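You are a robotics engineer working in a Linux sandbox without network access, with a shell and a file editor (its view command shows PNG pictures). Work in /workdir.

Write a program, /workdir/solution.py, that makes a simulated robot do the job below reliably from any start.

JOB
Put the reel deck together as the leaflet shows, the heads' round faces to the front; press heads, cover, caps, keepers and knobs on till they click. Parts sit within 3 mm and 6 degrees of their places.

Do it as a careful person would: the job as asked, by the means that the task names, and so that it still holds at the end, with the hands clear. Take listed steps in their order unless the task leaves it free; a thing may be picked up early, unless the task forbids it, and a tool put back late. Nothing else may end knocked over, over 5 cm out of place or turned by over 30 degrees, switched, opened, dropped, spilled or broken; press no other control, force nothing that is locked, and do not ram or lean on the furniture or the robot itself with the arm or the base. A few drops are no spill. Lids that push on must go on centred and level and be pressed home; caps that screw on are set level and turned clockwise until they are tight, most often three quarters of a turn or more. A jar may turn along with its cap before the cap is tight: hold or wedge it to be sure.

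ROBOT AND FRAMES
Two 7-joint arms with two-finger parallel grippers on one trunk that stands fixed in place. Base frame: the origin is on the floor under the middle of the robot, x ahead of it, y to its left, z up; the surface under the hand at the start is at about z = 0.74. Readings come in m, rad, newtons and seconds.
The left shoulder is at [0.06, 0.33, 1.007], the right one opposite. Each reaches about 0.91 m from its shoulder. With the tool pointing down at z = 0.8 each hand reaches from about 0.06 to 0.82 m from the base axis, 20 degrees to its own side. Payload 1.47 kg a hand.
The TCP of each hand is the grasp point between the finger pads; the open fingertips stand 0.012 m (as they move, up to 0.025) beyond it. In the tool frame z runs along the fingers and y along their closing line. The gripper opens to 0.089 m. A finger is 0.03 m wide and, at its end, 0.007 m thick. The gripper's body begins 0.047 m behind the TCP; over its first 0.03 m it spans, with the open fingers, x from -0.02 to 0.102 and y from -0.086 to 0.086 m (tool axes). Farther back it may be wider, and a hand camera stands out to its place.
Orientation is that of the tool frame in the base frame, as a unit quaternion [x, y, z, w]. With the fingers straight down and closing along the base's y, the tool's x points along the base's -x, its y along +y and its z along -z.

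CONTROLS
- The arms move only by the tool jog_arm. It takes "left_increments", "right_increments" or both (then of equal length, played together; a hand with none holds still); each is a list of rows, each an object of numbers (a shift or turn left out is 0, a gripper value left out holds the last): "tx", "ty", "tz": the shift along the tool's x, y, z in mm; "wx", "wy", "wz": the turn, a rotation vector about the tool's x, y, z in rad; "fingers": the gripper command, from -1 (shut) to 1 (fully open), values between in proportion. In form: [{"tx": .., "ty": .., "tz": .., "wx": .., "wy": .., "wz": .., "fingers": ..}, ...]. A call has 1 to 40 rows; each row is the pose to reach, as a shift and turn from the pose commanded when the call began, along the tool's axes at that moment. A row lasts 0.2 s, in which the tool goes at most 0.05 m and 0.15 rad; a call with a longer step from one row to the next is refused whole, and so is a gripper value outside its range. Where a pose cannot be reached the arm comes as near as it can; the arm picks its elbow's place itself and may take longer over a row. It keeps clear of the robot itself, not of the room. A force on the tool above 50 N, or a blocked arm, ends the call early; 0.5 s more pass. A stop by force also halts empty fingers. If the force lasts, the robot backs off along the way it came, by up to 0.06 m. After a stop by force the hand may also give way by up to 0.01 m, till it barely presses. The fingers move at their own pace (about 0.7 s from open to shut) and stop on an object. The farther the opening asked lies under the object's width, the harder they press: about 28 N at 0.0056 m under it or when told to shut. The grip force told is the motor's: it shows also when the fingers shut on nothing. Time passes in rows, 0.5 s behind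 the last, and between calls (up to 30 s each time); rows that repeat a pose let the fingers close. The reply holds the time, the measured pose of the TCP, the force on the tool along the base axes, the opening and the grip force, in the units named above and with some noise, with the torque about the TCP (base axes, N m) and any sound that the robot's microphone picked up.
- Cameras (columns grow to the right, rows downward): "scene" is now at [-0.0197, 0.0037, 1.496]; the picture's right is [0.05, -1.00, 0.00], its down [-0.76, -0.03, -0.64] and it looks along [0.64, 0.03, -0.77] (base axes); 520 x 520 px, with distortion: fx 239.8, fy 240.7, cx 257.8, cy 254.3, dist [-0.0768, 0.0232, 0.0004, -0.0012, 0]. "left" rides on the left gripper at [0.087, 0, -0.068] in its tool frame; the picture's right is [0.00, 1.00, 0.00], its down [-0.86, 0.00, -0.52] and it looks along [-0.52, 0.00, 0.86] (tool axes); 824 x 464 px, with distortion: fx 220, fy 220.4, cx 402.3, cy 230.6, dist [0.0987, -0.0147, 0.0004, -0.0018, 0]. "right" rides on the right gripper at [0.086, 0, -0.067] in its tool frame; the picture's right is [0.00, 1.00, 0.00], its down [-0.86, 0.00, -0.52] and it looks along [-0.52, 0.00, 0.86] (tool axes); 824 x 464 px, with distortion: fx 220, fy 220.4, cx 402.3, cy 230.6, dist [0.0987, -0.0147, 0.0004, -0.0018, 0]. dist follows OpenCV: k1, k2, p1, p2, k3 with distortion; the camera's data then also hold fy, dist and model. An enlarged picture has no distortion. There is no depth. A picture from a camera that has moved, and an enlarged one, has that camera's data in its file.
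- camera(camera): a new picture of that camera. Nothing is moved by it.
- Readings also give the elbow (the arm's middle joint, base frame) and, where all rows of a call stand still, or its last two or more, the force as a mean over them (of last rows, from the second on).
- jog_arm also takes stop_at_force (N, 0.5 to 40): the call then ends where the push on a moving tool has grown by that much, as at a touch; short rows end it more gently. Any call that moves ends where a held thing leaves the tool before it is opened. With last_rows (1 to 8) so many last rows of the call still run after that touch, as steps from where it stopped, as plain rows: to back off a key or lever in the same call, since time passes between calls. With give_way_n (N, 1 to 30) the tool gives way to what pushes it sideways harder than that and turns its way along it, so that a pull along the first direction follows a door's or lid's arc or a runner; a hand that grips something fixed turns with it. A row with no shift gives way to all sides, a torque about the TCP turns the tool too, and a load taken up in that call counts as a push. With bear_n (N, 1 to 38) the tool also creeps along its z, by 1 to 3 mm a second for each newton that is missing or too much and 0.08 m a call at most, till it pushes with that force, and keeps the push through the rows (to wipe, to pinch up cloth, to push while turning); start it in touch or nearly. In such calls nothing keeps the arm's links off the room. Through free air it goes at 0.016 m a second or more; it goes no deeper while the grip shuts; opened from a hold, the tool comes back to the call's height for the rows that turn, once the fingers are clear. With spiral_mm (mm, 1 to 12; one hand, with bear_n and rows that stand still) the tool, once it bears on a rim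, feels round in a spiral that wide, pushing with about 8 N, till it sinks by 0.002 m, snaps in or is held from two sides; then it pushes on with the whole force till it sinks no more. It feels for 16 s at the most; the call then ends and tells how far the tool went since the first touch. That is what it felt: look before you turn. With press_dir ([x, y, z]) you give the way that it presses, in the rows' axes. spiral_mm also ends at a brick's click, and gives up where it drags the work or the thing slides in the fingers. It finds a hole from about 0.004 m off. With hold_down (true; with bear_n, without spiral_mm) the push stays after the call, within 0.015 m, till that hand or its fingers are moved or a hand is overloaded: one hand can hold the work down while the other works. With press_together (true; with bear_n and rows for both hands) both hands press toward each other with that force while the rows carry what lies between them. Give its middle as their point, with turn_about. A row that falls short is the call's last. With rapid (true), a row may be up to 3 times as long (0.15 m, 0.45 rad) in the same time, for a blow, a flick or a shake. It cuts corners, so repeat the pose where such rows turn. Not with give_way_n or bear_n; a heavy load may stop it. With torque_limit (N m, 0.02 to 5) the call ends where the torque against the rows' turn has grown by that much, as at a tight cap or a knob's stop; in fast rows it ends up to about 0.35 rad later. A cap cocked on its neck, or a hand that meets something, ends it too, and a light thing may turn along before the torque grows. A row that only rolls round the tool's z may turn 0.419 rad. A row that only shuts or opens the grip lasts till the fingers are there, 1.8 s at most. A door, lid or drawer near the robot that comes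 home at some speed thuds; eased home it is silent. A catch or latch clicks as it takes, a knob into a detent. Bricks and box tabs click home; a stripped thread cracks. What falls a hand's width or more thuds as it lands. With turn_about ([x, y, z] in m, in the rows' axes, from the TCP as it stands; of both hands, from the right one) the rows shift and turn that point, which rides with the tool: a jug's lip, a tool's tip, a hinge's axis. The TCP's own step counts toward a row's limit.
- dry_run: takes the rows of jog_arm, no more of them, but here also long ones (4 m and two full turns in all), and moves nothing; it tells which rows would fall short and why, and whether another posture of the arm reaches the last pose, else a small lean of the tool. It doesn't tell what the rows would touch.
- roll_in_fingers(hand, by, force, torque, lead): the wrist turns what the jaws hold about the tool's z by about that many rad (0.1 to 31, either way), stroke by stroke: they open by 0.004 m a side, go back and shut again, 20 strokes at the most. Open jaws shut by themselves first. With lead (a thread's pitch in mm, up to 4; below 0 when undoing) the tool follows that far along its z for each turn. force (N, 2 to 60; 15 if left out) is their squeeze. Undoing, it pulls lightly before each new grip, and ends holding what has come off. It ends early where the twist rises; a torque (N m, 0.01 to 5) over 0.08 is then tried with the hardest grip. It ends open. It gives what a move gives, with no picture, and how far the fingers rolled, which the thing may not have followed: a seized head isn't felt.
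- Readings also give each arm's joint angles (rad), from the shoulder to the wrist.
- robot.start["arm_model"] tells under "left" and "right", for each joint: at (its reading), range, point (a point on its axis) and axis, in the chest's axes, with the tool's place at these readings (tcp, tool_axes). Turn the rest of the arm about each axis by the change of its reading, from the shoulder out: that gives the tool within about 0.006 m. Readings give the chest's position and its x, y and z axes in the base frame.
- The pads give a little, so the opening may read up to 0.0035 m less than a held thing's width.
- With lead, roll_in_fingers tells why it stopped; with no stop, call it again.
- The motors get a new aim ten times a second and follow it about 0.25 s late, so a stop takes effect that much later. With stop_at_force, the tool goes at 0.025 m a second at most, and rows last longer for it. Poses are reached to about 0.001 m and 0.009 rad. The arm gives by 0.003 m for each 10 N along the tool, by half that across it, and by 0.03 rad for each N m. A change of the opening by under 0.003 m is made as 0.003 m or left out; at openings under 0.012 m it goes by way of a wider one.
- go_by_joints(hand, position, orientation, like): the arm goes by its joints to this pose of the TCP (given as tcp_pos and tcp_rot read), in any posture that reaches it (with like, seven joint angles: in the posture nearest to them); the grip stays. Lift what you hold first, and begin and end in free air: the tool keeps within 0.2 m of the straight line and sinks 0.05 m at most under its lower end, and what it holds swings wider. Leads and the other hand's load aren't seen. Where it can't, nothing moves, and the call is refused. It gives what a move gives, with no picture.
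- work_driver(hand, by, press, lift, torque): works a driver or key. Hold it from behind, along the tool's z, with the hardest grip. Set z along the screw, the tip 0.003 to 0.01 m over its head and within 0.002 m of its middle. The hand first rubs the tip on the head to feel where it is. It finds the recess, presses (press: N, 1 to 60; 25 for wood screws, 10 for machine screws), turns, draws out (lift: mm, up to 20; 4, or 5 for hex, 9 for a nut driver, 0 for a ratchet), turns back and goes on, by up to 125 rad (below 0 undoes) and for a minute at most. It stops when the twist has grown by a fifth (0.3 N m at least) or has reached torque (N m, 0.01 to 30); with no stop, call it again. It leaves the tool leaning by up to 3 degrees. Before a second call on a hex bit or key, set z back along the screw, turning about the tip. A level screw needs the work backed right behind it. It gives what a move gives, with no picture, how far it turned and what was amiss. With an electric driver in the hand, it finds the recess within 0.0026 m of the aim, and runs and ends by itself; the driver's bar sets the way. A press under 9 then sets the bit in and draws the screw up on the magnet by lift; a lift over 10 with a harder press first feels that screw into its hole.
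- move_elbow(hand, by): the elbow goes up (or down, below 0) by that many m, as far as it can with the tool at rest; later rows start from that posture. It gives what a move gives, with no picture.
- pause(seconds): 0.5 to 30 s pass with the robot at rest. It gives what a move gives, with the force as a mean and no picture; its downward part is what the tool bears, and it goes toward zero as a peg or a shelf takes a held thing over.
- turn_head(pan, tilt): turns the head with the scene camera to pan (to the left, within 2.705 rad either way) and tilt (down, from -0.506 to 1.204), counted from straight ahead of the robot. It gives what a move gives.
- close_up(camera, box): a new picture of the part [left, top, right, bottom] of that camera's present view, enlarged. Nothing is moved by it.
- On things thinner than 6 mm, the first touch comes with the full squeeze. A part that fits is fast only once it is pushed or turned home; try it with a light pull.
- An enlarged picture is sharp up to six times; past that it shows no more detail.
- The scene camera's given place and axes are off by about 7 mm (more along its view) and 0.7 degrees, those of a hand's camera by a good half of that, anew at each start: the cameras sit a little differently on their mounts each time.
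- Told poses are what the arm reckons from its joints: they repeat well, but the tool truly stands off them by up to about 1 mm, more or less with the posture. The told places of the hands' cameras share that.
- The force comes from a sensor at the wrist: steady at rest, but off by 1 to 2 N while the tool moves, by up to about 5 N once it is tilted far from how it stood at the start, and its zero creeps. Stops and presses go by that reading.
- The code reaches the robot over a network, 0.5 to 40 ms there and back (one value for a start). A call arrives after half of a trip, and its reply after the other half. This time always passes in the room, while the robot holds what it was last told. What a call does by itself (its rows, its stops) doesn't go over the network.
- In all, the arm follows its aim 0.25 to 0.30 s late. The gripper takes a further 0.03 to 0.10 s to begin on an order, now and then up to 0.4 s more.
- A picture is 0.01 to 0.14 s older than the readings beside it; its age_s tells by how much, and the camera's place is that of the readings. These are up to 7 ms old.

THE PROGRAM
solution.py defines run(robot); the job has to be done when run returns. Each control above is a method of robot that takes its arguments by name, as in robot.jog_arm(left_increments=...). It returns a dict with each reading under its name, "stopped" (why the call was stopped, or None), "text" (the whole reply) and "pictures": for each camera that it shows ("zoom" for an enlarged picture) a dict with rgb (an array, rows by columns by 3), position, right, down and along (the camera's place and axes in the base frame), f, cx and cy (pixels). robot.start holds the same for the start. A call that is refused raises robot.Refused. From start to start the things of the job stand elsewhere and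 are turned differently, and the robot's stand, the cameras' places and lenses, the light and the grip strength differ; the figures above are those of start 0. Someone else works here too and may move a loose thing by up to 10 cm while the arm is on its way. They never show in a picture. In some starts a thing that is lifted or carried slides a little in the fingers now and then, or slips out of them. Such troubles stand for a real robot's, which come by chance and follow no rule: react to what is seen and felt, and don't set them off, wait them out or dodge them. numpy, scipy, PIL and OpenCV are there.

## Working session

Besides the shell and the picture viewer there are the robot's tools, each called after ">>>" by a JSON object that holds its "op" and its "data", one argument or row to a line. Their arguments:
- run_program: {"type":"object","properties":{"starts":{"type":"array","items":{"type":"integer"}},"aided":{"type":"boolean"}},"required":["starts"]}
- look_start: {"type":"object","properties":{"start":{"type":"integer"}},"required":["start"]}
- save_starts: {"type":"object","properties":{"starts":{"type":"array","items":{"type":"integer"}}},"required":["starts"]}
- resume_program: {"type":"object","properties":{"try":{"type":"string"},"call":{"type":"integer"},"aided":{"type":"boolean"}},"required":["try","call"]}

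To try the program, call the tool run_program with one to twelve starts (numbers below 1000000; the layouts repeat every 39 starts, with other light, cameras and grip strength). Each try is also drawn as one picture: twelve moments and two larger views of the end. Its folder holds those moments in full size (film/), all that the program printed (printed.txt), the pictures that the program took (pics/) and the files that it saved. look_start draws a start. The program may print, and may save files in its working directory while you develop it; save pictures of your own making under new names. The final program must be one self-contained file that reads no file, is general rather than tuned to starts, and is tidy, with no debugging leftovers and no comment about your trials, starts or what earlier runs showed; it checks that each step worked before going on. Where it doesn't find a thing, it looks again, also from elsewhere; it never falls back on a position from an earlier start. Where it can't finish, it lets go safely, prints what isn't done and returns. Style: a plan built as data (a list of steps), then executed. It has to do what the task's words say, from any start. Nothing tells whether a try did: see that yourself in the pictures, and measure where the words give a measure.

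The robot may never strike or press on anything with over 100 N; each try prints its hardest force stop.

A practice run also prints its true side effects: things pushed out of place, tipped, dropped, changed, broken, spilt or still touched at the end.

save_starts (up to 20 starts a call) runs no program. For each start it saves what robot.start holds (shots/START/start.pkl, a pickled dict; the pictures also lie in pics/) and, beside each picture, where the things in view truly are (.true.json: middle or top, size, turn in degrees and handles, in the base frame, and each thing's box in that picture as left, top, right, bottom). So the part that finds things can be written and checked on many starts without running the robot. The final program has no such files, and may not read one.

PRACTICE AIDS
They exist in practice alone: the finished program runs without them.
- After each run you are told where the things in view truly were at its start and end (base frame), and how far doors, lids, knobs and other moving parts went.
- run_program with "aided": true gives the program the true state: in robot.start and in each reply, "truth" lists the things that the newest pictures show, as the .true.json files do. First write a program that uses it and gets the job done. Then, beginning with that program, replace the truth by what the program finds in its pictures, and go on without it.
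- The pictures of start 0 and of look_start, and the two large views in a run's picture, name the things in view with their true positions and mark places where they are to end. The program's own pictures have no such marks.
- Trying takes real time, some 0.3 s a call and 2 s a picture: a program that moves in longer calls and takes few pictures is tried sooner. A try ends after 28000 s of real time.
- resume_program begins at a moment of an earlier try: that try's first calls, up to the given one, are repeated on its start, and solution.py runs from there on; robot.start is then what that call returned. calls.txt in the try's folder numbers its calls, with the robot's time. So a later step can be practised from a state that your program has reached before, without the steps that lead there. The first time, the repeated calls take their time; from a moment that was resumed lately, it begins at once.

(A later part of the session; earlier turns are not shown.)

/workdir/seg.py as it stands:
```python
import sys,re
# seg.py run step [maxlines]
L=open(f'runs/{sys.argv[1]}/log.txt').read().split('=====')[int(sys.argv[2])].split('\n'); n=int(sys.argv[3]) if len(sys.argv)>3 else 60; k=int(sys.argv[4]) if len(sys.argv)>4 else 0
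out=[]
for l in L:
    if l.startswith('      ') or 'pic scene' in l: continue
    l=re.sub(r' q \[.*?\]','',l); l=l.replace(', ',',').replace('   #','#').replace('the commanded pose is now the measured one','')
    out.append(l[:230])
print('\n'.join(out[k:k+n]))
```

>>> {"op": "run_program", "data": {
  "starts": [2,23,13,12],
  "aided": true
}}

```text
start 2: the program ran to its end; ended at 1155 s after 730 calls; force stops 0; side effects: none; picture: runs/018_start2/film.png
truly, at the start (base frame, m): reel deck middle [0.71, -0.05, 0.792], turned -90.0 degrees; reel platter middle [0.753, 0.183, 0.755], turned -126.0 degrees; full reel middle [0.738, 0.356, 0.76], turned 85.0 degrees; guide roller middle [0.557, 0.314, 0.756], turned 8.0 degrees; reel platter middle [0.752, -0.251, 0.755], turned 20.0 degrees; empty reel middle [0.741, -0.42, 0.76], turned -88.0 degrees; guide roller middle [0.621, 0.148, 0.756], turned -105.0 degrees; pinch roller middle [0.606, 0.261, 0.756], turned -93.0 degrees; reel keeper middle [0.608, 0.362, 0.758], turned -87.0 degrees; black knob middle [0.549, 0.271, 0.758], turned -58.0 degrees; reel keeper middle [0.691, -0.282, 0.758], turned -88.0 degrees; black knob middle [0.535, 0.438, 0.749], turned -147.0 degrees; roller cap middle [0.567, 0.353, 0.755], turned -91.0 degrees; roller cap middle [0.647, 0.278, 0.755], turned 89.0 degrees; roller cap middle [0.656, 0.17, 0.755], turned -16.0 degrees; erase head middle [0.62, -0.46, 0.758], turned 105.0 degrees
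truly, at the end (base frame, m): reel deck middle [0.71, -0.05, 0.792], turned -90.0 degrees; reel platter middle [0.752, 0.025, 0.803], turned -153.0 degrees; full reel middle [0.752, 0.025, 0.82], turned 59.0 degrees; guide roller middle [0.665, -0.174, 0.814], turned 69.0 degrees; reel platter middle [0.752, -0.125, 0.803], turned 44.0 degrees; empty reel middle [0.752, -0.125, 0.82], turned -54.0 degrees; guide roller middle [0.665, 0.074, 0.814], turned 97.0 degrees; pinch roller middle [0.627, -0.138, 0.814], turned 94.0 degrees; reel keeper middle [0.752, -0.125, 0.843], turned 116.0 degrees; black knob middle [0.62, 0.074, 0.807], turned -118.0 degrees; reel keeper middle [0.752, 0.025, 0.843], turned 176.0 degrees; black knob middle [0.62, -0.179, 0.807], turned -117.0 degrees; roller cap middle [0.665, -0.174, 0.828], turned 148.0 degrees; roller cap middle [0.665, 0.074, 0.828], turned -48.0 degrees; roller cap middle [0.627, -0.138, 0.828], turned 43.0 degrees; erase head middle [0.652, -0.014, 0.81], turned -90.0 degrees
The reel deck is put together.

start 23: the program ran to its end; ended at 916 s after 572 calls; force stops 0; side effects: none; picture: runs/018_start23/film.png
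truly, at the start (base frame, m): reel deck middle [0.652, -0.098, 0.792], turned 101.0 degrees; reel platter middle [0.818, 0.21, 0.746], turned -111.0 degrees; full reel middle [0.7, 0.265, 0.76], turned -90.0 degrees; guide roller middle [0.644, 0.137, 0.756], turned -18.0 degrees; reel platter middle [0.735, -0.33, 0.755], turned -90.0 degrees; empty reel middle [0.7, -0.465, 0.76], turned -90.0 degrees; guide roller middle [0.57, 0.141, 0.756], turned 85.0 degrees; pinch roller middle [0.53, 0.127, 0.756], turned -4.0 degrees; reel keeper middle [0.543, 0.321, 0.758], turned -106.0 degrees; black knob middle [0.599, 0.318, 0.758], turned 36.0 degrees; reel keeper middle [0.513, -0.325, 0.758], turned -85.0 degrees; black knob middle [0.495, 0.336, 0.758], turned 31.0 degrees; roller cap middle [0.545, 0.264, 0.755], turned 121.0 degrees; roller cap middle [0.644, 0.098, 0.755], turned -40.0 degrees; roller cap middle [0.659, 0.178, 0.755], turned 176.0 degrees; erase head middle [0.58, -0.47, 0.758], turned 55.0 degrees
truly, at the end (base frame, m): reel deck middle [0.652, -0.098, 0.792], turned 101.0 degrees; reel platter middle [0.597, -0.032, 0.803], turned -111.0 degrees; full reel middle [0.624, -0.179, 0.82], turned -26.0 degrees; guide roller middle [0.719, -0.212, 0.814], turned -60.0 degrees; reel platter middle [0.624, -0.18, 0.803], turned -65.0 degrees; empty reel middle [0.597, -0.032, 0.82], turned -57.0 degrees; guide roller middle [0.673, 0.032, 0.814], turned 62.0 degrees; pinch roller middle [0.717, 0.004, 0.814], turned -135.0 degrees; reel keeper middle [0.597, -0.032, 0.843], turned -24.0 degrees; black knob middle [0.763, -0.203, 0.807], turned -34.0 degrees; reel keeper middle [0.624, -0.18, 0.843], turned -56.0 degrees; black knob middle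 [0.717, 0.045, 0.807], turned 52.0 degrees; roller cap middle [0.673, 0.032, 0.828], turned -170.0 degrees; roller cap middle [0.717, 0.004, 0.828], turned 85.0 degrees; roller cap middle [0.719, -0.212, 0.828], turned 147.0 degrees; erase head middle [0.716, -0.123, 0.81], turned 101.0 degrees
The reel deck is put together.

start 13: the program ran to its end; ended at 1222 s after 885 calls; force stops 0; side effects: none; picture: runs/018_start13/film.png
truly, at the start (base frame, m): reel deck middle [0.66, -0.101, 0.792], turned -90.0 degrees; reel platter middle [0.851, 0.218, 0.746], turned 86.0 degrees; full reel middle [0.7, 0.265, 0.76], turned -90.0 degrees; guide roller middle [0.609, 0.098, 0.756], turned -167.0 degrees; reel platter middle [0.698, -0.313, 0.755], turned -171.0 degrees; empty reel middle [0.715, -0.442, 0.76], turned 97.0 degrees; guide roller middle [0.603, 0.144, 0.756], turned -30.0 degrees; pinch roller middle [0.5, 0.198, 0.756], turned -19.0 degrees; reel keeper middle [0.537, 0.286, 0.758], turned 89.0 degrees; black knob middle [0.64, 0.357, 0.754], turned 105.0 degrees; reel keeper middle [0.428, -0.385, 0.75], turned -31.0 degrees; black knob middle [0.583, 0.324, 0.758], turned 145.0 degrees; roller cap middle [0.569, 0.092, 0.755], turned -104.0 degrees; roller cap middle [0.501, 0.341, 0.755], turned -88.0 degrees; roller cap middle [0.497, 0.087, 0.755], turned -105.0 degrees; erase head middle [0.601, -0.47, 0.758], turned -49.0 degrees
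truly, at the end (base frame, m): reel deck middle [0.634, -0.119, 0.794], turned -78.0 degrees; reel platter middle [0.851, 0.218, 0.746], turned 86.0 degrees; full reel middle [0.7, 0.265, 0.76], turned -90.0 degrees; guide roller middle [0.609, 0.098, 0.756], turned -167.0 degrees; reel platter middle [0.699, -0.313, 0.755], turned -171.0 degrees; empty reel middle [0.715, -0.442, 0.76], turned 97.0 degrees; guide roller middle [0.603, 0.144, 0.756], turned -30.0 degrees; pinch roller middle [0.57, -0.221, 0.816], turned 18.0 degrees; reel keeper middle [0.537, 0.286, 0.758], turned 89.0 degrees; black knob middle [0.64, 0.357, 0.754], turned 105.0 degrees; reel keeper middle [0.428, -0.385, 0.75], turned -31.0 degrees; black knob middle [0.583, 0.324, 0.758], turned 145.0 degrees; roller cap middle [0.569, 0.092, 0.755], turned -104.0 degrees; roller cap middle [0.501, 0.341, 0.755], turned -88.0 degrees; roller cap middle [0.497, 0.087, 0.755], turned -105.0 degrees; erase head middle [0.57, -0.095, 0.811], turned -78.0 degrees
Stopped: no pinch roller is to be seen. Not mounted: pinch roller, guide roller, guide roller, roller cap, roller cap, roller cap, reel platter, reel platter, full reel, empty reel, reel keeper, reel keeper, black knob, black knob.

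start 12: the program ran to its end; ended at 1048 s after 604 calls; force stops 0; side effects: none; picture: runs/018_start12/film.png
truly, at the start (base frame, m): reel deck middle [0.637, -0.012, 0.792], turned -91.0 degrees; reel platter middle [0.818, 0.26, 0.746], turned 87.0 degrees; full reel middle [0.692, 0.361, 0.76], turned -94.0 degrees; guide roller middle [0.55, 0.343, 0.756], turned 108.0 degrees; reel platter middle [0.733, -0.243, 0.755], turned -7.0 degrees; empty reel middle [0.7, -0.365, 0.76], turned -90.0 degrees; guide roller middle [0.592, 0.19, 0.756], turned -170.0 degrees; pinch roller middle [0.513, 0.421, 0.756], turned 150.0 degrees; reel keeper middle [0.594, 0.29, 0.758], turned 0.0 degrees; black knob middle [0.536, 0.468, 0.751], turned 165.0 degrees; reel keeper middle [0.473, -0.385, 0.758], turned -93.0 degrees; black knob middle [0.576, 0.414, 0.758], turned -94.0 degrees; roller cap middle [0.538, 0.211, 0.755], turned -101.0 degrees; roller cap middle [0.545, 0.251, 0.755], turned 175.0 degrees; roller cap middle [0.568, 0.449, 0.755], turned -81.0 degrees; erase head middle [0.598, -0.319, 0.758], turned -105.0 degrees
truly, at the end (base frame, m): reel deck middle [0.637, -0.012, 0.792], turned -91.0 degrees; reel platter middle [0.68, 0.063, 0.803], turned 61.0 degrees; full reel middle [0.679, 0.063, 0.82], turned 158.0 degrees; guide roller middle [0.59, -0.135, 0.814], turned -149.0 degrees; reel platter middle [0.678, -0.087, 0.803], turned 165.0 degrees; empty reel middle [0.678, -0.087, 0.82], turned 96.0 degrees; guide roller middle [0.593, 0.113, 0.814], turned -84.0 degrees; pinch roller middle [0.553, -0.099, 0.814], turned 27.0 degrees; reel keeper middle [0.679, 0.063, 0.843], turned -115.0 degrees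; black knob middle [0.545, -0.14, 0.807], turned 78.0 degrees; reel keeper middle [0.678, -0.087, 0.843], turned 78.0 degrees; black knob middle [0.548, 0.113, 0.807], turned -34.0 degrees; roller cap middle [0.553, -0.099, 0.828], turned 4.0 degrees; roller cap middle [0.593, 0.113, 0.828], turned 118.0 degrees; roller cap middle [0.59, -0.135, 0.828], turned 6.0 degrees; erase head middle [0.579, 0.024, 0.81], turned -90.0 degrees
The reel deck is put together.
```

```bash
cd /workdir; python dig.py runs/018_start* | cut -c1-420
```

```text
## runs/018_start12
 S
erase hea: Pr[t0>t0]stop Pr[t57>t-29]stop Pr[t0>t0] L.64/.77 f8.2 <snap> SP[-2.1,-2.0,1.2]
record he: Pr[t8>t10]stop Pr[t56>t-29]stop Pr[t0>t0] L.66/.74 f8.6 <snap> SP[-1.7,-1.1,0.7]
play head: Pr[t0>t0] L.75/.64 f8.0 <snap> SP[-2.7,-0.1,-0.0]
head cove: Pr[t-6>t0] L.73/.59 f14.8 SP[-1.4,-2.6,1.5] ps1.29 <snap> pr-1.27
pinch rol: Pl[t0>t0] L.71/.60 f21.6 SP[-1.0,-0.5,-0.5]
guide rol: Pl[t0>t0] L.72/.63 f-0.4
guide rol: Pl[t-10>t-10] L.73/.63 f1.4
roller ca: Pl[t0>t0] L.63/.49 f0.9 <snap> ps-0.59
roller ca: Pl[t0>t0] L.55/.55 f0.8 <snap> ps-0.09
roller ca: Pl[t0>t0] L.62/.61 f1.1 <snap> ps-0.51
reel plat: Pl[t19>t19] L.71/.80 f47.0 SP[-0.2,-0.5,0.3]
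reel plat: Pr[t0>t0] L.72/.68 f48.1 SP[-0.4,-1.9,-0.2]
full reel: Pl[t0>t0] L.75/.57 f0.1
empty ree: Pr[t0>t0] L.79/.67 f35.6 SP[-0.4,-2.3,-0.8]
reel keep: Pl[t0>t0] L.63/.47 f10.0 <snap> SP[-1.7,-0.5,-0.4]
reel keep: Pr[t0>t0] L.59/.65 f11.7 SP[-1.1,-2.3,0.8] <snap> ps-0.30
black kno: Pl[t0>t0] L.70/.52 f0.9 ps0.51 <snap> pr-0.37
black kno: Pl[t-15>t59]stop Pl[t0>t0] L.69/.51 f0.9 ps0.62 <snap> pr-0.08
## runs/018_start13
 S
erase hea: Pr[t-27>t59]stop Pr[t0>t0] L.72/.77 f9.1 <snap> SP[-1.5,-1.6,1.6]
record he: Pr[t1>t0]stop Pr[t-27>t59]stop nocarry ref ref Pr[t0>t0] L.58/.73 f8.5 <snap> SP[-0.7,-0.7,0.4]
play head: Pr[t0>t0] L.67/.66 f8.4 <snap> SP[-1.3,-1.0,0.2]
head cove: Pr[t0>t0] !!the head cover is not properly between the finge!! S Pr[t-7>t0] L.74/.60 f14.6 SP[2.0,-0.1,7.0] L.60 SLID/.13 !!the deck is not where it was seen!! S S Pr[t8>t9] L.77/.60 f12.3 SP[4.2,-5.0,5.8] ps5.75 pr-4.10 pr-5.01 pr-3.31 !!the head cover does not go home!! S Pr[t-19>t-20] Pr[t-19>t-19] L.75/.60 f-1.2 ps-1.20 pr-0.48
pinch rol: Pr[t0>t0] Pr[t0>t0] L.67/.64 f25.3 SP[0.8,-0.6,2.0] pr2.07 pr2.17 pr2.17 !!the pinch roller does not go home!! pr2.26 pr2.06 pr2.16 S S !!the pinch roller is not where it was seen!! S S !!the pinch roller is not where it was seen!! S S Pr[t9>t9] L.60/.63 f2.1 pr2.24 pr2.38 pr2.36 !!the pinch roller does not go home!! pr2.24 pr1.95 pr2.27 S !!the pinch roller is not where it was seen!! S S !!the pinch rolle
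## runs/018_start2
 S
erase hea: Pr[t-30>t59]stop Pr[t0>t0] L.71/.77 f7.7 SP[-1.6,-1.1,2.9] <snap> ps0.08
record he: Pr[t0>t0] L.64/.73 f6.9 <snap> SP[-1.8,-0.8,-0.1]
play head: Pr[t0>t0] L.71/.64 f7.0 <snap> SP[-0.8,-1.3,-0.2]
head cove: Pr[t0>t0] Pr[t0>t0] L.61/.53 f9.4 SP[3.2,2.7,8.5] L.65/.55 f8.5 SP[-7.2,-3.0,7.8] L.66/.54 f8.4 SP[-8.7,-4.5,7.4] !!the head cover does not go on!! S Pr[t2>t0] !!the head cover is not properly between the finge!! S Pr[t29>t30] L.87/.58 f-0.1 ps-0.59 <snap> pr-1.82
pinch rol: Pl[t-9>t-9] L.73/.60 f-0.0
guide rol: Pl[t0>t0] L.61/.62 f0.1
guide rol: Pl[t20>t19] L.22 SLID/.60 f-0.9
roller ca: Pl[t-20>t-19] L.62 SLID/.63 f2.2 <snap> ps0.98
roller ca: Pl[t0>t0] L.55/.58 f6.4 <snap> SP[-0.7,-0.4,-0.2]
roller ca: Pl[t20>t19] !!the held thing left the tool; the commanded pose!! S Pl[t19>t19] L.61/.62 f0.9 <snap> ps-0.79
reel plat: Pl[t20>t19] L.69/.80 f0.2
reel plat: Pr[t10>t9] !!the held thing left the tool; the commanded pose!! S Pr[t10>t9] L.72/.62 f48.5 SP[0.9,-2.4,0.5]
full reel: Pl[t20>t19] L.74/.62 f0.4
empty ree: Pr[t10>t9] L.76/.67 f22.6 SP[2.6,-1.5,0.1]
reel keep: Pr[t19>t19] L.69 f10.4 <snap> SP[0.7,-0.7,-0.1]
reel keep: Pl[t29>t29] L.70 f1.1 <snap> ps-0.19
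black kno: Pl[t0>t0] L.72/.58 f10.9 SP[-0.8,0.3,0.8] <snap> ps-1.18
black kno: Pl[t60>t-19]stop Pl[t-9>t59]stop Pr[t0>t0] L.67/.47 f11.9 <snap> SP[-0.9,-1.3,-0.4]
## runs/018_start23
 S
erase hea: Pr[t-29>t59]stop Pr[t0>t0] L.70/.73 f8.0 <snap> SP[0.5,1.7,1.0]
record he: Pr[t0>t0] L.59/.73 f6.8 <snap> SP[0.9,1.1,0.2]
play head: Pr[t0>t0] L.41 SLID/.64 f5.4 <snap> ps-1.69
head cove: Pr[t3>t0] L.67 SLID/.55 f9.3 SP[0.8,0.8,-0.1] ps-0.38 <snap> pr-1.17
pinch rol: Pl[t-19>t-20] L.77/.54 f-0.2
guide rol: Pr[t9>t10] L.29 SLID/.58 f0.5
guide rol: Pl[t0>t0] !!the guide roller is not where it was seen!! S Pl[t-10>t-10] Pl[t9>t10] L.40/.57 f22.5 SP[-0.8,0.9,-1.0]
roller ca: Pl[t20>t20] L.53/.61 f1.2 <snap> ps-0.30
roller ca: Pr[t19>t20] L.49/.62 f1.0 <snap> ps-0.51
roller ca: Pl[t0>t0] L.50/.56 f1.1 <snap> ps-0.20
reel plat: Pr[t0>t0] L.79/.74 f45.8 SP[-0.6,-0.1,-0.7]
reel plat: Pl[t19>t20] !!the held thing left the tool; the commanded pose!! S Pl[t19>t20] L.84/.74 f27.9 SP[1.1,0.8,-0.8]
full reel: Pl[t20>t20] L.70/.55 f23.4 SP[1.0,-0.5,-0.1]
empty ree: Pr[t0>t0] L.77 f18.1 pr0.48
reel keep: Pr[t0>t0] L.59/.71 f9.8 <snap> SP[1.4,1.1,-0.3]
reel keep: Pl[t0>t0] L.59/.65 f1.3 <snap> ps-0.31
black kno: Pr[t39>t40] Pr[t59>t-19]stop Pr[t29>t30] nocarry L.53 SLID f-0.9 ps-4.51 <snap> pr-0.32
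black kno: Pl[t-10>t-10] L.66/.47 f10.8 <snap> SP[-0.0,1.0,-0.7]
```

View /workdir/runs/018_start13/film.png

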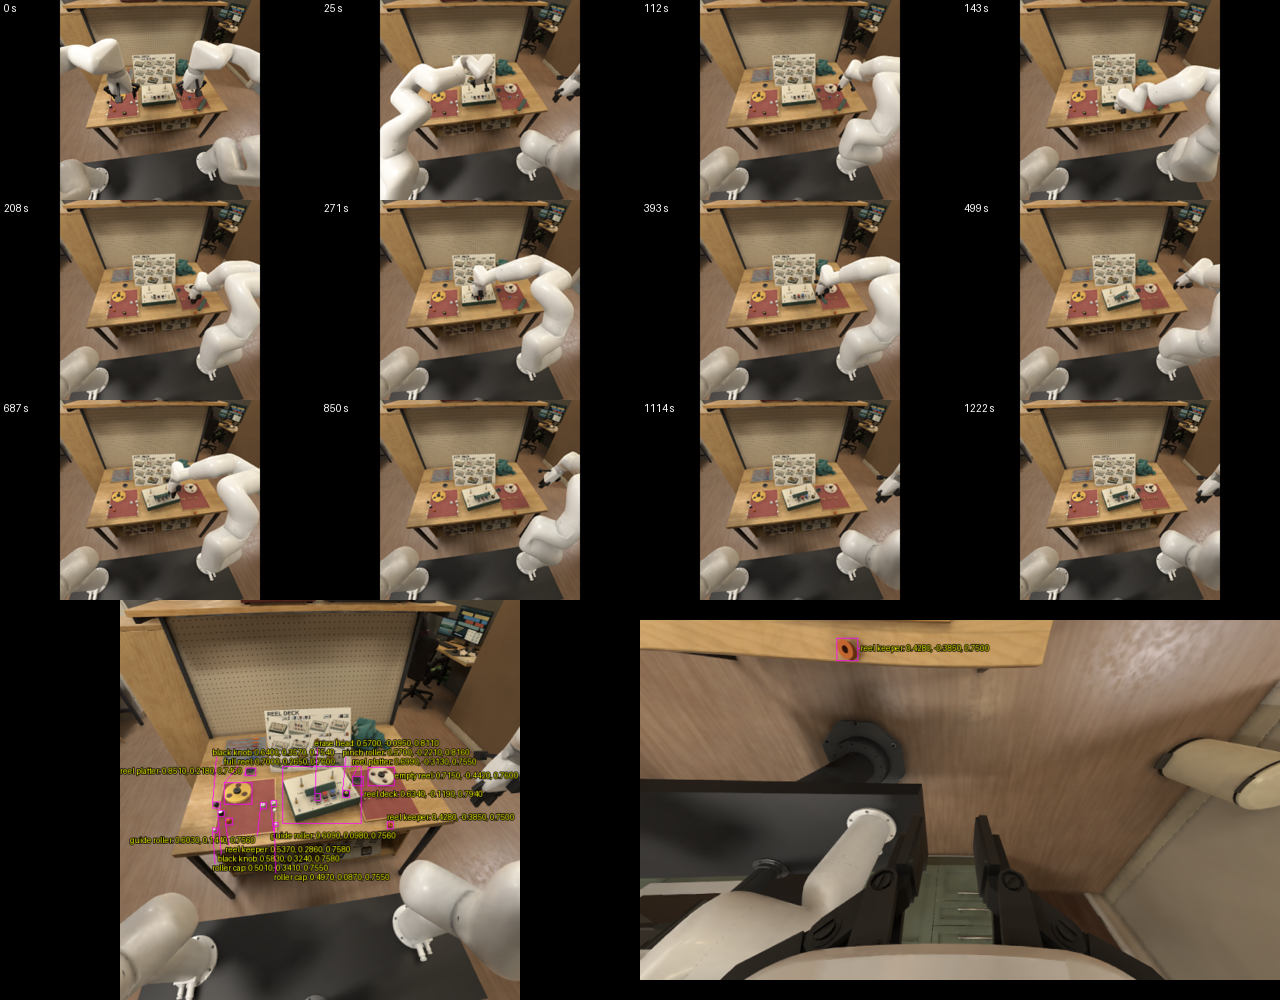

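```bash
cd /workdir; python seg.py 018_start13 4 200 | grep -v '^#[0-9]* pic' | cut -c1-235 | sed -n 1,75p
```

```text
 head cover (-57,0,19.4) cpu 125
#181 330.0 jog r  [602.4,-135.8,885.9] F [0.3,-0.3,-0.3] w36.7 
#182 331.4 go_ r  [492.7,-422.8,886.1] F [0.3,-0.4,0.2] w36.7 
#183 332.3 jog r  [493.1,-421.3,884.3] F [0.4,0.1,0.3] w36.7 
#184 333.1 jog r  [493.2,-421.2,884.4] F [0.4,0.2,0.2] w36.7 
guesses 0.81/0 0.81/1 0.80/3 0.79/4 0.70/3 0.68/4
#186 335.1 jog r  [497.4,-489.1,883.8] F [0.0,-0.2,-0.2] w36.7 
#187 335.8 jog r  [497.3,-489.1,883.7] F [0.0,-0.3,-0.2] w36.7 
study 0.76 5.45 [495.52,-475.49,755.54] [4.28,-5.46,-4.43] [] 
plan right (497,-473,780 y135 t0) -> (602,-98,850 y89 t0) hold [-0.0,0.0,36.04] lift 0.00 True
#189 337.2 jog r  [497.3,-489.1,883.7] F [0.0,-0.3,-0.3] w36.7 
#190 341.9 go_ r  [499.8,-471.8,828.5] F [0.1,-0.1,0.0] w36.7 
#191 342.9 jog r  [499.3,-471.4,813.7] F [-0.1,-0.2,-0.1] w36.7 
#192 343.6 jog r  [499.3,-471.4,813.9] F [-0.1,-0.3,0.0] w36.7 
hover 0.70 7.03 [-0.01,-0.14,0.47] [-2.6,-1.57,-0.43]
#194 344.7 jog r  [497.4,-471.5,798.8] F [0.2,-0.3,0.1] w36.7 
#195 346.6 jog r stop_a=5 [496.7,-473.0,780.6] F [0.3,0.0,0.0] w36.7 
at grasp [0.33,-0.31,-0.26]
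#196 347.8 jog r  [496.6,-472.9,780.6] F [0.2,0.1,0.1] w32.8 
#197 349.3 jog r  [496.6,-472.9,780.6] F [0.2,0.1,-0.2] w39.2 
#198 350.6 jog r  [495.9,-472.5,814.8] F [0.2,0.1,0.0] w39.2 
SETBACK the head cover is not properly between the fingers
#199 351.7 jog r  [496.6,-472.9,830.0] F [0.2,0.0,-0.3] w39.6 
#200 353.9 go_ r  [636.1,-134.7,954.7] F [0.1,-0.2,0.0] w39.2 
#201 354.6 jog r  [636.0,-134.9,954.8] F [-0.2,0.0,0.0] w39.2 
on pin 0.03 [-0.22,-0.0,8.03]
#203 357.2 go_ r  [300.0,-550.1,1050.0] F [0.2,-0.3,0.0] w39.6 
survey [659.89,-98.84,795.0,0.0,0.0,-0.17] 
#214 370.6 jog r  [299.8,-550.2,1050.0] F [0.2,-0.3,-0.2] w39.6 
#215 372.4 go_ r  [443.4,-467.3,884.5] F [0.3,-0.4,0.0] w39.2 
#216 373.2 jog r  [443.4,-467.6,884.8] F [0.3,-0.2,0.0] w39.6 
guesses 0.85/7 0.81/0 0.81/0 0.81/3 0.72/3 0.70/6
#218 375.1 jog r  [511.5,-470.7,883.3] F [0.2,-0.2,-0.2] w39.6 
#219 375.8 jog r  [511.6,-470.4,881.8] F [-0.2,0.0,0.2] w39.2 
study 0.75 7.32 [495.84,-473.13,758.39] [3.66,-3.89,-1.58] [] 
plan right (493,-470,783 y134 t-7) -> (602,-98,850 y-90 t0) hold [-0.0,0.0,36.04] lift 0.00 True
#221 377.3 jog r  [511.5,-470.4,881.9] F [-0.1,0.0,0.3] w39.6 
#222 380.6 go_ r  [493.2,-471.1,837.7] F [0.3,-0.3,-0.3] w39.6 
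#223 381.5 jog r  [494.1,-471.1,822.6] F [0.0,-0.1,-0.1] w39.6 
#224 382.2 jog r  [494.0,-471.1,822.7] F [0.0,-0.2,-0.2] w39.6 
hover 0.63 7.36 [-0.09,-0.09,-0.0] [-0.38,0.39,-0.08]
#226 383.3 jog r  [493.5,-471.0,807.2] F [0.3,-0.3,-0.1] w39.2 
#227 385.8 jog r stop_a=5 [493.9,-471.0,783.0] F [0.3,-0.1,-0.2] w39.2 
at grasp [0.13,-0.3,-0.22]
#228 386.8 jog r  [493.9,-470.9,783.1] F [0.3,0.1,0.0] w31.9 
#229 387.9 jog r  [493.7,-470.8,807.7] F [0.3,-0.1,-0.5] w31.9 
carry 41 [825.0,825.0,825.0,825.0,825.0,825.0,825.0,825.0,825.0,825.0,825.0,825.0,825.0,825.0,825.0,825.0,833.0,836.0,847.0,847.0,847.0,847.0,869.0,870.0,870.0,870.0,882.0,882.0,882.0,883.0,883.0,883.0,883.0,884.0,884.0,884.0,884.
#230 392.9 jog r  [548.6,-284.3,847.1] F [0.5,-0.2,-0.1] w31.9 
#231 397.6 jog r  [603.0,-98.7,880.2] F [0.1,-0.1,-0.5] w31.9 
#232 398.3 jog r  [602.8,-98.8,880.1] F [0.1,0.0,-0.4] w31.9 
load 0.74[-0.3,0.1,0.0]0 0.64[0.1,1.1,-6.2]0 0.69[-0.0,-0.0,-4.7]4 0.52[-0.1,2.2,-9.0]-5 
held [0.36,-0.0,35.89,-127.26,-127.09,0.28] 
edges 370
seat [0.59,-0.24,0.0] [0.59,-0.51,0.41,0.09,0.33,-0.03] 0.60
#234 399.6 jog r  [603.9,-98.7,880.1] F [-0.2,-0.3,-0.6] w31.9 
#235 401.3 jog r stop_a=4 [603.5,-99.2,865.7] F [-0.7,-0.6,1.7] w31.9 
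#236 402.6 jog r stop_a=4 [603.6,-99.6,864.9] F [-0.2,-0.3,-0.9] w31.9 stopped in row 4 (right hand): the force on the tool changed by as much as was asked; the commanded pose now lies on the row's lin
foot [-0.15,-0.79,14.61]
#237 405.4 jog r bear_n=18 spiral=2.5 [605.8,-98.9,857.3] F [-0.5,0.0,0.5] w31.9 the right tool went since the first touch: [0.002,0.0009,-0.0071] | stopped in row 5 (right hand): it sank and bears again,or is held from two sides;
spiralled [2.05,-0.09,7.01]
#238 406.5 jog r  [601.7,-100.4,860.4] F [5.7,3.3,-26.5] w31.9 
carry 2 [882.0,882.0] 0.01
#239 407.7 jog r  [600.9,-105.2,874.1] F [0.3,-5.5,-29.3] w31.9 
#240 408.4 jog r  [602.8,-99.1,878.9] F [-0.2,-5.3,-30.5] w32.3 
#241 409.2 jog r  [602.7,-98.9,879.2] F [-0.5,-5.5,-30.1] w32.3 
load 0.60[0.4,0.6,0.0]0 0.60[-0.4,1.0,-4.4]6 0.56[0.0,0.1,-6.4]12 0.49[-0.1,2.1,0.1]0 SLID
held [0.32,0.26,35.89,-126.45,-127.73,0.4] 
edges 406
seat [-0.31,0.95,0.0] [-0.31,0.75,0.29,0.09,0.03,0.09] 0.13
SETBACK the deck is not where it was seen
#243 410.6 jog r  [601.0,-99.9,888.2] F [4.4,-3.0,-34.8] w32.3 
carry 39 [892.0,892.0,892.0,891.0,881.0,881.0,881.0,881.0,880.0,880.0,879.0,879.0,878.0,876.0,869.0,869.0,867.0,855.0,844.0,843.0,843.0,834.0,833.0,829.0,829.0,829.0,829.0,829.0,829.0,829.0,829.0,829.0,829.0,829.0,829.0,829.0,829.
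#244 412.4 jog r  [605.7,-121.7,940.1] F [0.1,-0.5,-4.7] w0.0 stopped in row 6 (right hand): the held thing left the tool; 
#245 414.5 jog r  [605.2,-122.5,939.8] F [0.2,-0.2,0.1] w49.5 
#246 415.8 jog r  [605.6,-122.1,975.6] F [0.2,-0.2,-0.5] w49.5 
```

```bash
cd /workdir; python pp.py 018_start13 4 hover,load,guesses 0.6
```

```text
0 212_zoom.png; 1 220_zoom.png; 2 246_zoom.png; 3 254_zoom.png; 4 263_zoom.png; 5 272_zoom.png; 6 353_zoom.png; 7 361_zoom.png; 8 370_zoom.png; 9 411_zoom.png; 10 419_zoom.png; 11 424_zoom.png; 12 431_zoom.png; 
```

View /workdir/v/a.png

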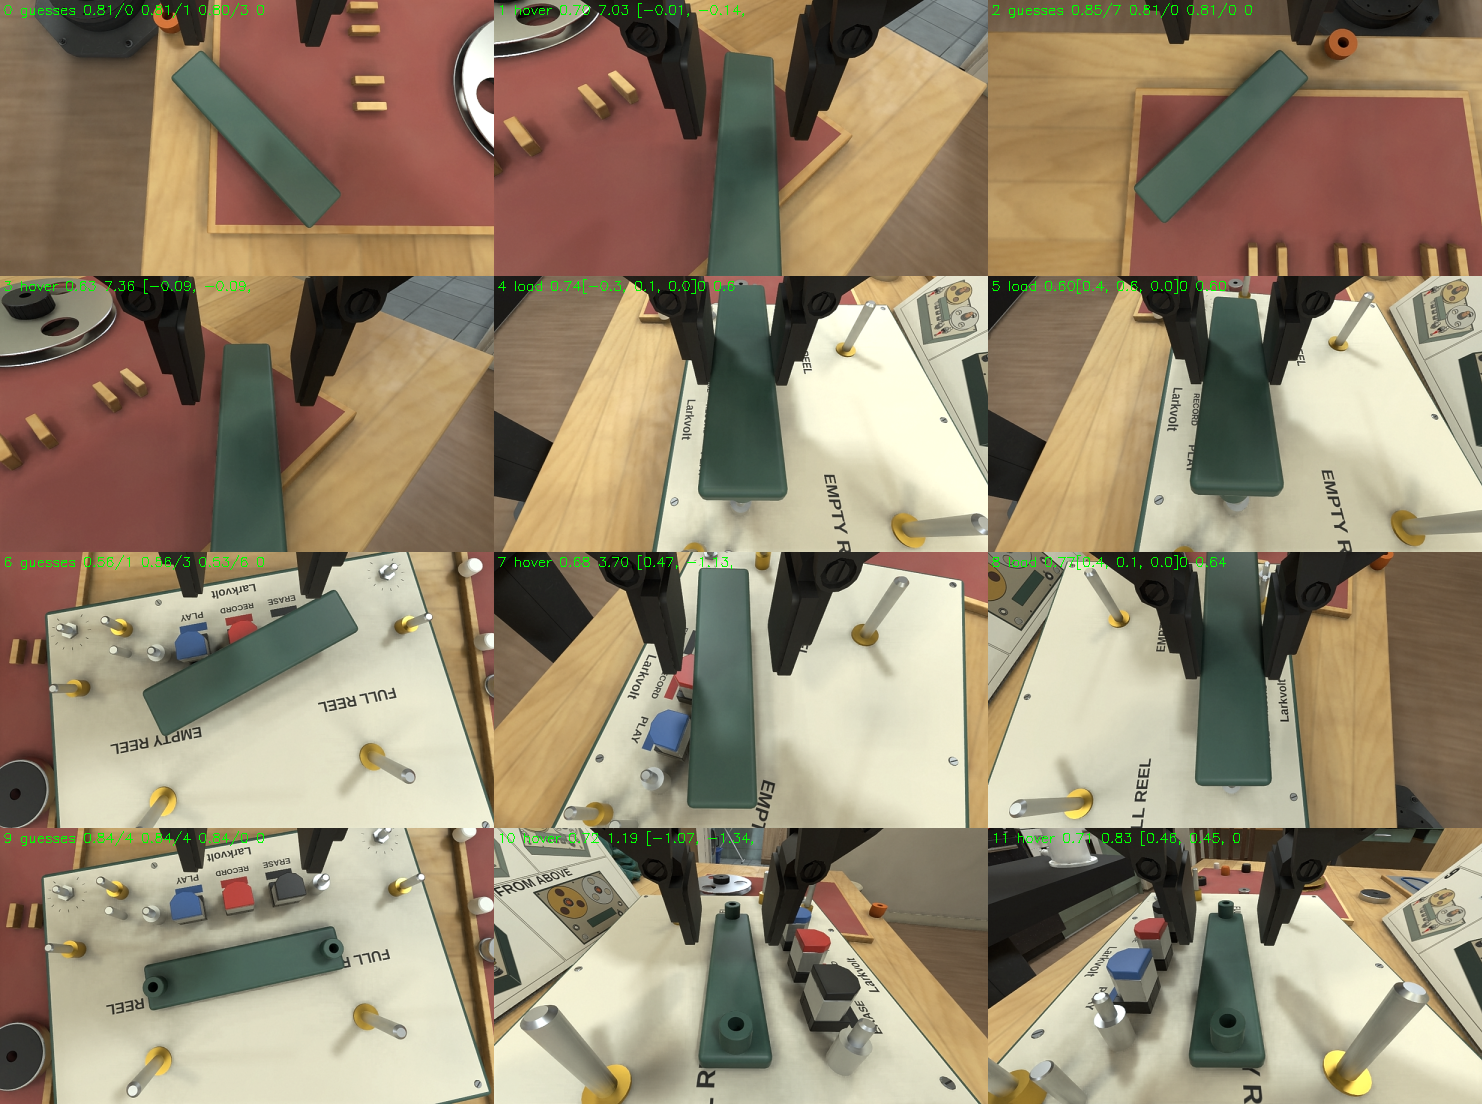

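```bash
cd /workdir; python seg.py 018_start2 4 200 | grep -v '^#[0-9]* pic' | cut -c1-255 | sed -n 4,62p; python pp.py 018_start2 4 hover,load,guesses,study 0.6
```

```text
#132 235.2 jog r  [558.9,-352.7,878.3] F [0.5,-0.2,0.1] w38.9 
#133 236.0 jog r  [558.9,-353.1,878.3] F [0.3,-0.3,-0.1] w38.9 
guesses 0.84/4 0.84/4 0.83/3 0.66/1 0.65/0 0.63/3
#135 238.0 jog r  [559.4,-406.0,883.0] F [0.1,0.0,0.1] w38.9 
#136 238.7 jog r  [559.0,-407.7,881.9] F [0.3,-0.2,-0.4] w38.9 
study 0.81 1.86 [557.45,-400.62,760.6] [1.05,6.04,0.66] [] 
plan right (557,-400,785 y89 t0) -> (651,-49,850 y-90 t0) hold [-0.0,0.0,36.04] lift 0.00 True
#138 240.2 jog r  [559.1,-407.8,881.9] F [0.3,-0.1,-0.1] w38.9 
#139 244.2 go_ r  [557.7,-400.4,827.7] F [0.2,-0.4,0.0] w38.9 
#140 245.2 jog r  [557.4,-400.1,813.1] F [0.1,-0.1,-0.1] w38.9 
#141 245.9 jog r  [557.3,-400.1,813.2] F [0.1,-0.2,-0.1] w38.9 
hover 0.00 1.27 [0.05,0.43,-1.01] [-0.0,-0.0,0.11]
#143 247.5 jog r  [555.6,-454.6,878.5] F [-0.1,-0.3,-0.5] w38.9 
#144 248.2 jog r  [555.7,-454.5,878.4] F [0.1,-0.4,-0.4] w38.9 
guesses 0.67/0 0.66/1 0.64/1 0.49/51 0.33/0 0.25/0
study 0.67 0.97 [620.23,-414.75,759.31] [62.78,-14.13,-0.69] [] 
plan right (620,-414,785 y-79 t0) -> (651,-49,850 y-90 t0) hold [-0.0,0.0,36.04] lift 0.00 True
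#146 250.0 jog r  [555.7,-454.5,878.4] F [0.0,-0.4,-0.3] w38.9 
#147 254.5 go_ r  [620.1,-414.7,828.3] F [0.1,-0.1,-0.2] w38.9 
#148 255.4 jog r  [620.3,-414.6,813.1] F [-0.3,-0.1,-0.2] w38.9 
#149 256.2 jog r  [620.2,-414.6,813.6] F [0.2,-0.3,0.0] w38.9 
hover 0.58 1.60 [-0.17,-0.01,-0.29] [0.0,-0.0,-0.32]
#151 257.3 jog r  [620.2,-414.7,798.3] F [0.2,-0.2,-0.2] w38.9 
#152 259.0 jog r stop_a=5 [620.4,-414.6,785.4] F [0.1,0.0,0.0] w38.9 
at grasp [0.33,0.16,0.36]
#153 260.0 jog r  [620.4,-414.5,785.3] F [-0.2,0.0,-0.2] w31.9 
#154 260.9 jog r  [620.2,-414.8,798.0] F [0.1,0.0,-0.7] w31.9 
carry 20 [817.0,817.0,817.0,817.0,817.0,817.0,849.0,860.0,865.0,865.0,885.0,885.0,885.0,885.0,885.0,885.0,885.0,885.0,880.0,880.0] 0.00
#155 263.9 jog r  [635.4,-232.2,875.3] F [0.1,-0.2,-0.8] w31.9 
#156 266.7 jog r  [651.6,-48.6,879.8] F [0.0,0.0,-0.5] w31.9 
#157 267.4 jog r  [651.6,-48.9,880.2] F [0.0,-0.1,-0.5] w31.9 
load 0.61[-0.6,0.1,0.0]0 0.51[-0.3,0.0,-2.1]6 0.45[0.1,-0.0,-3.9]0 0.32[-0.3,-0.0,-7.2]-12 
held [0.26,-0.0,36.3,-127.31,-127.08,0.02] 
edges 370
seat [0.1,0.0,0.0] [0.1,-0.17,0.25,-0.01,0.21,0.02] 0.53
#159 268.7 jog r  [652.5,-49.0,879.9] F [0.0,-0.1,-0.5] w31.9 
#160 270.5 jog r stop_a=4 [652.7,-48.7,864.6] F [-0.1,-0.2,-0.3] w31.9 
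#161 272.5 jog r stop_a=4 [653.2,-48.6,860.1] F [0.1,-0.4,1.1] w31.9 stopped in row 8 (right hand): the force on the tool changed by as much as was asked; the commanded pose now lies on the row's lin
foot [0.63,0.46,9.41]
#162 289.9 jog r bear_n=18 spiral=2.5 [655.8,-46.4,859.2] F [-0.3,1.2,4.9] w31.9 the right tool went since the first touch: [0.0024,0.0023,-0.0006]
spiralled [3.23,2.66,8.51]
#163 291.0 jog r  [655.0,-47.9,878.9] F [0.0,0.0,-0.6] w31.9 
carry 2 [881.0,881.0] 0.02
#164 292.2 jog r  [651.7,-50.5,878.1] F [-0.1,-0.1,-0.6] w31.9 
#165 293.0 jog r  [651.7,-50.4,879.2] F [0.0,-0.2,-0.5] w31.9 
load 0.65[0.0,0.0,0.0]0 0.54[-0.1,-0.0,-2.3]5 0.48[0.5,0.0,-2.5]0 0.38[-0.3,0.0,-4.7]-6 
held [0.11,0.61,36.3,-127.14,-127.23,-0.03] 
edges 343
seat [0.31,0.09,0.0] [0.3,-0.18,0.39,-0.01,0.3,0.01] 0.55
#167 294.1 jog r  [651.6,-50.6,877.8] F [0.0,-0.2,-0.4] w31.9 
#168 295.1 jog r  [653.3,-49.4,878.8] F [0.0,-0.3,-0.3] w31.9 
#169 296.8 jog r stop_a=4 [653.4,-49.0,865.1] F [0.0,0.1,-0.5] w31.9 
#170 298.9 jog r stop_a=4 [653.3,-48.7,859.2] F [0.1,-0.3,0.4] w31.9 stopped in row 8 (right hand): the force on the tool changed by as much as was asked; the commanded pose now lies on the row's lin
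foot [0.55,0.41,8.52]
#171 309.2 jog r bear_n=18 spiral=3.5 [645.5,-52.1,858.5] F [2.1,-3.3,8.1] w31.9 the right tool went since the first touch: [-0.0084,-0.0039,-0.0006]
spiralled [-7.25,-2.99,7.82]
#172 310.4 jog r  [641.3,-49.7,877.4] F [-0.2,0.0,-0.2] w31.9 
carry 2 [880.0,880.0] 0.01
#173 311.6 jog r  [652.1,-49.1,879.3] F [0.0,-0.2,-0.5] w31.9 
0 158_zoom.png; 1 161_zoom.png; 2 167_zoom.png; 3 170_zoom.png; 4 170_zoom.png; 5 176_zoom.png; 6 184_zoom.png; 7 194_zoom.png; 8 204_zoom.png; 9 249_zoom.png; 10 253_zoom.png; 11 258_zoom.png; 12 283_zoom.png; 13 286_zoom.png; 14 292_zoom.png; 15 300_zoom.png; 
```

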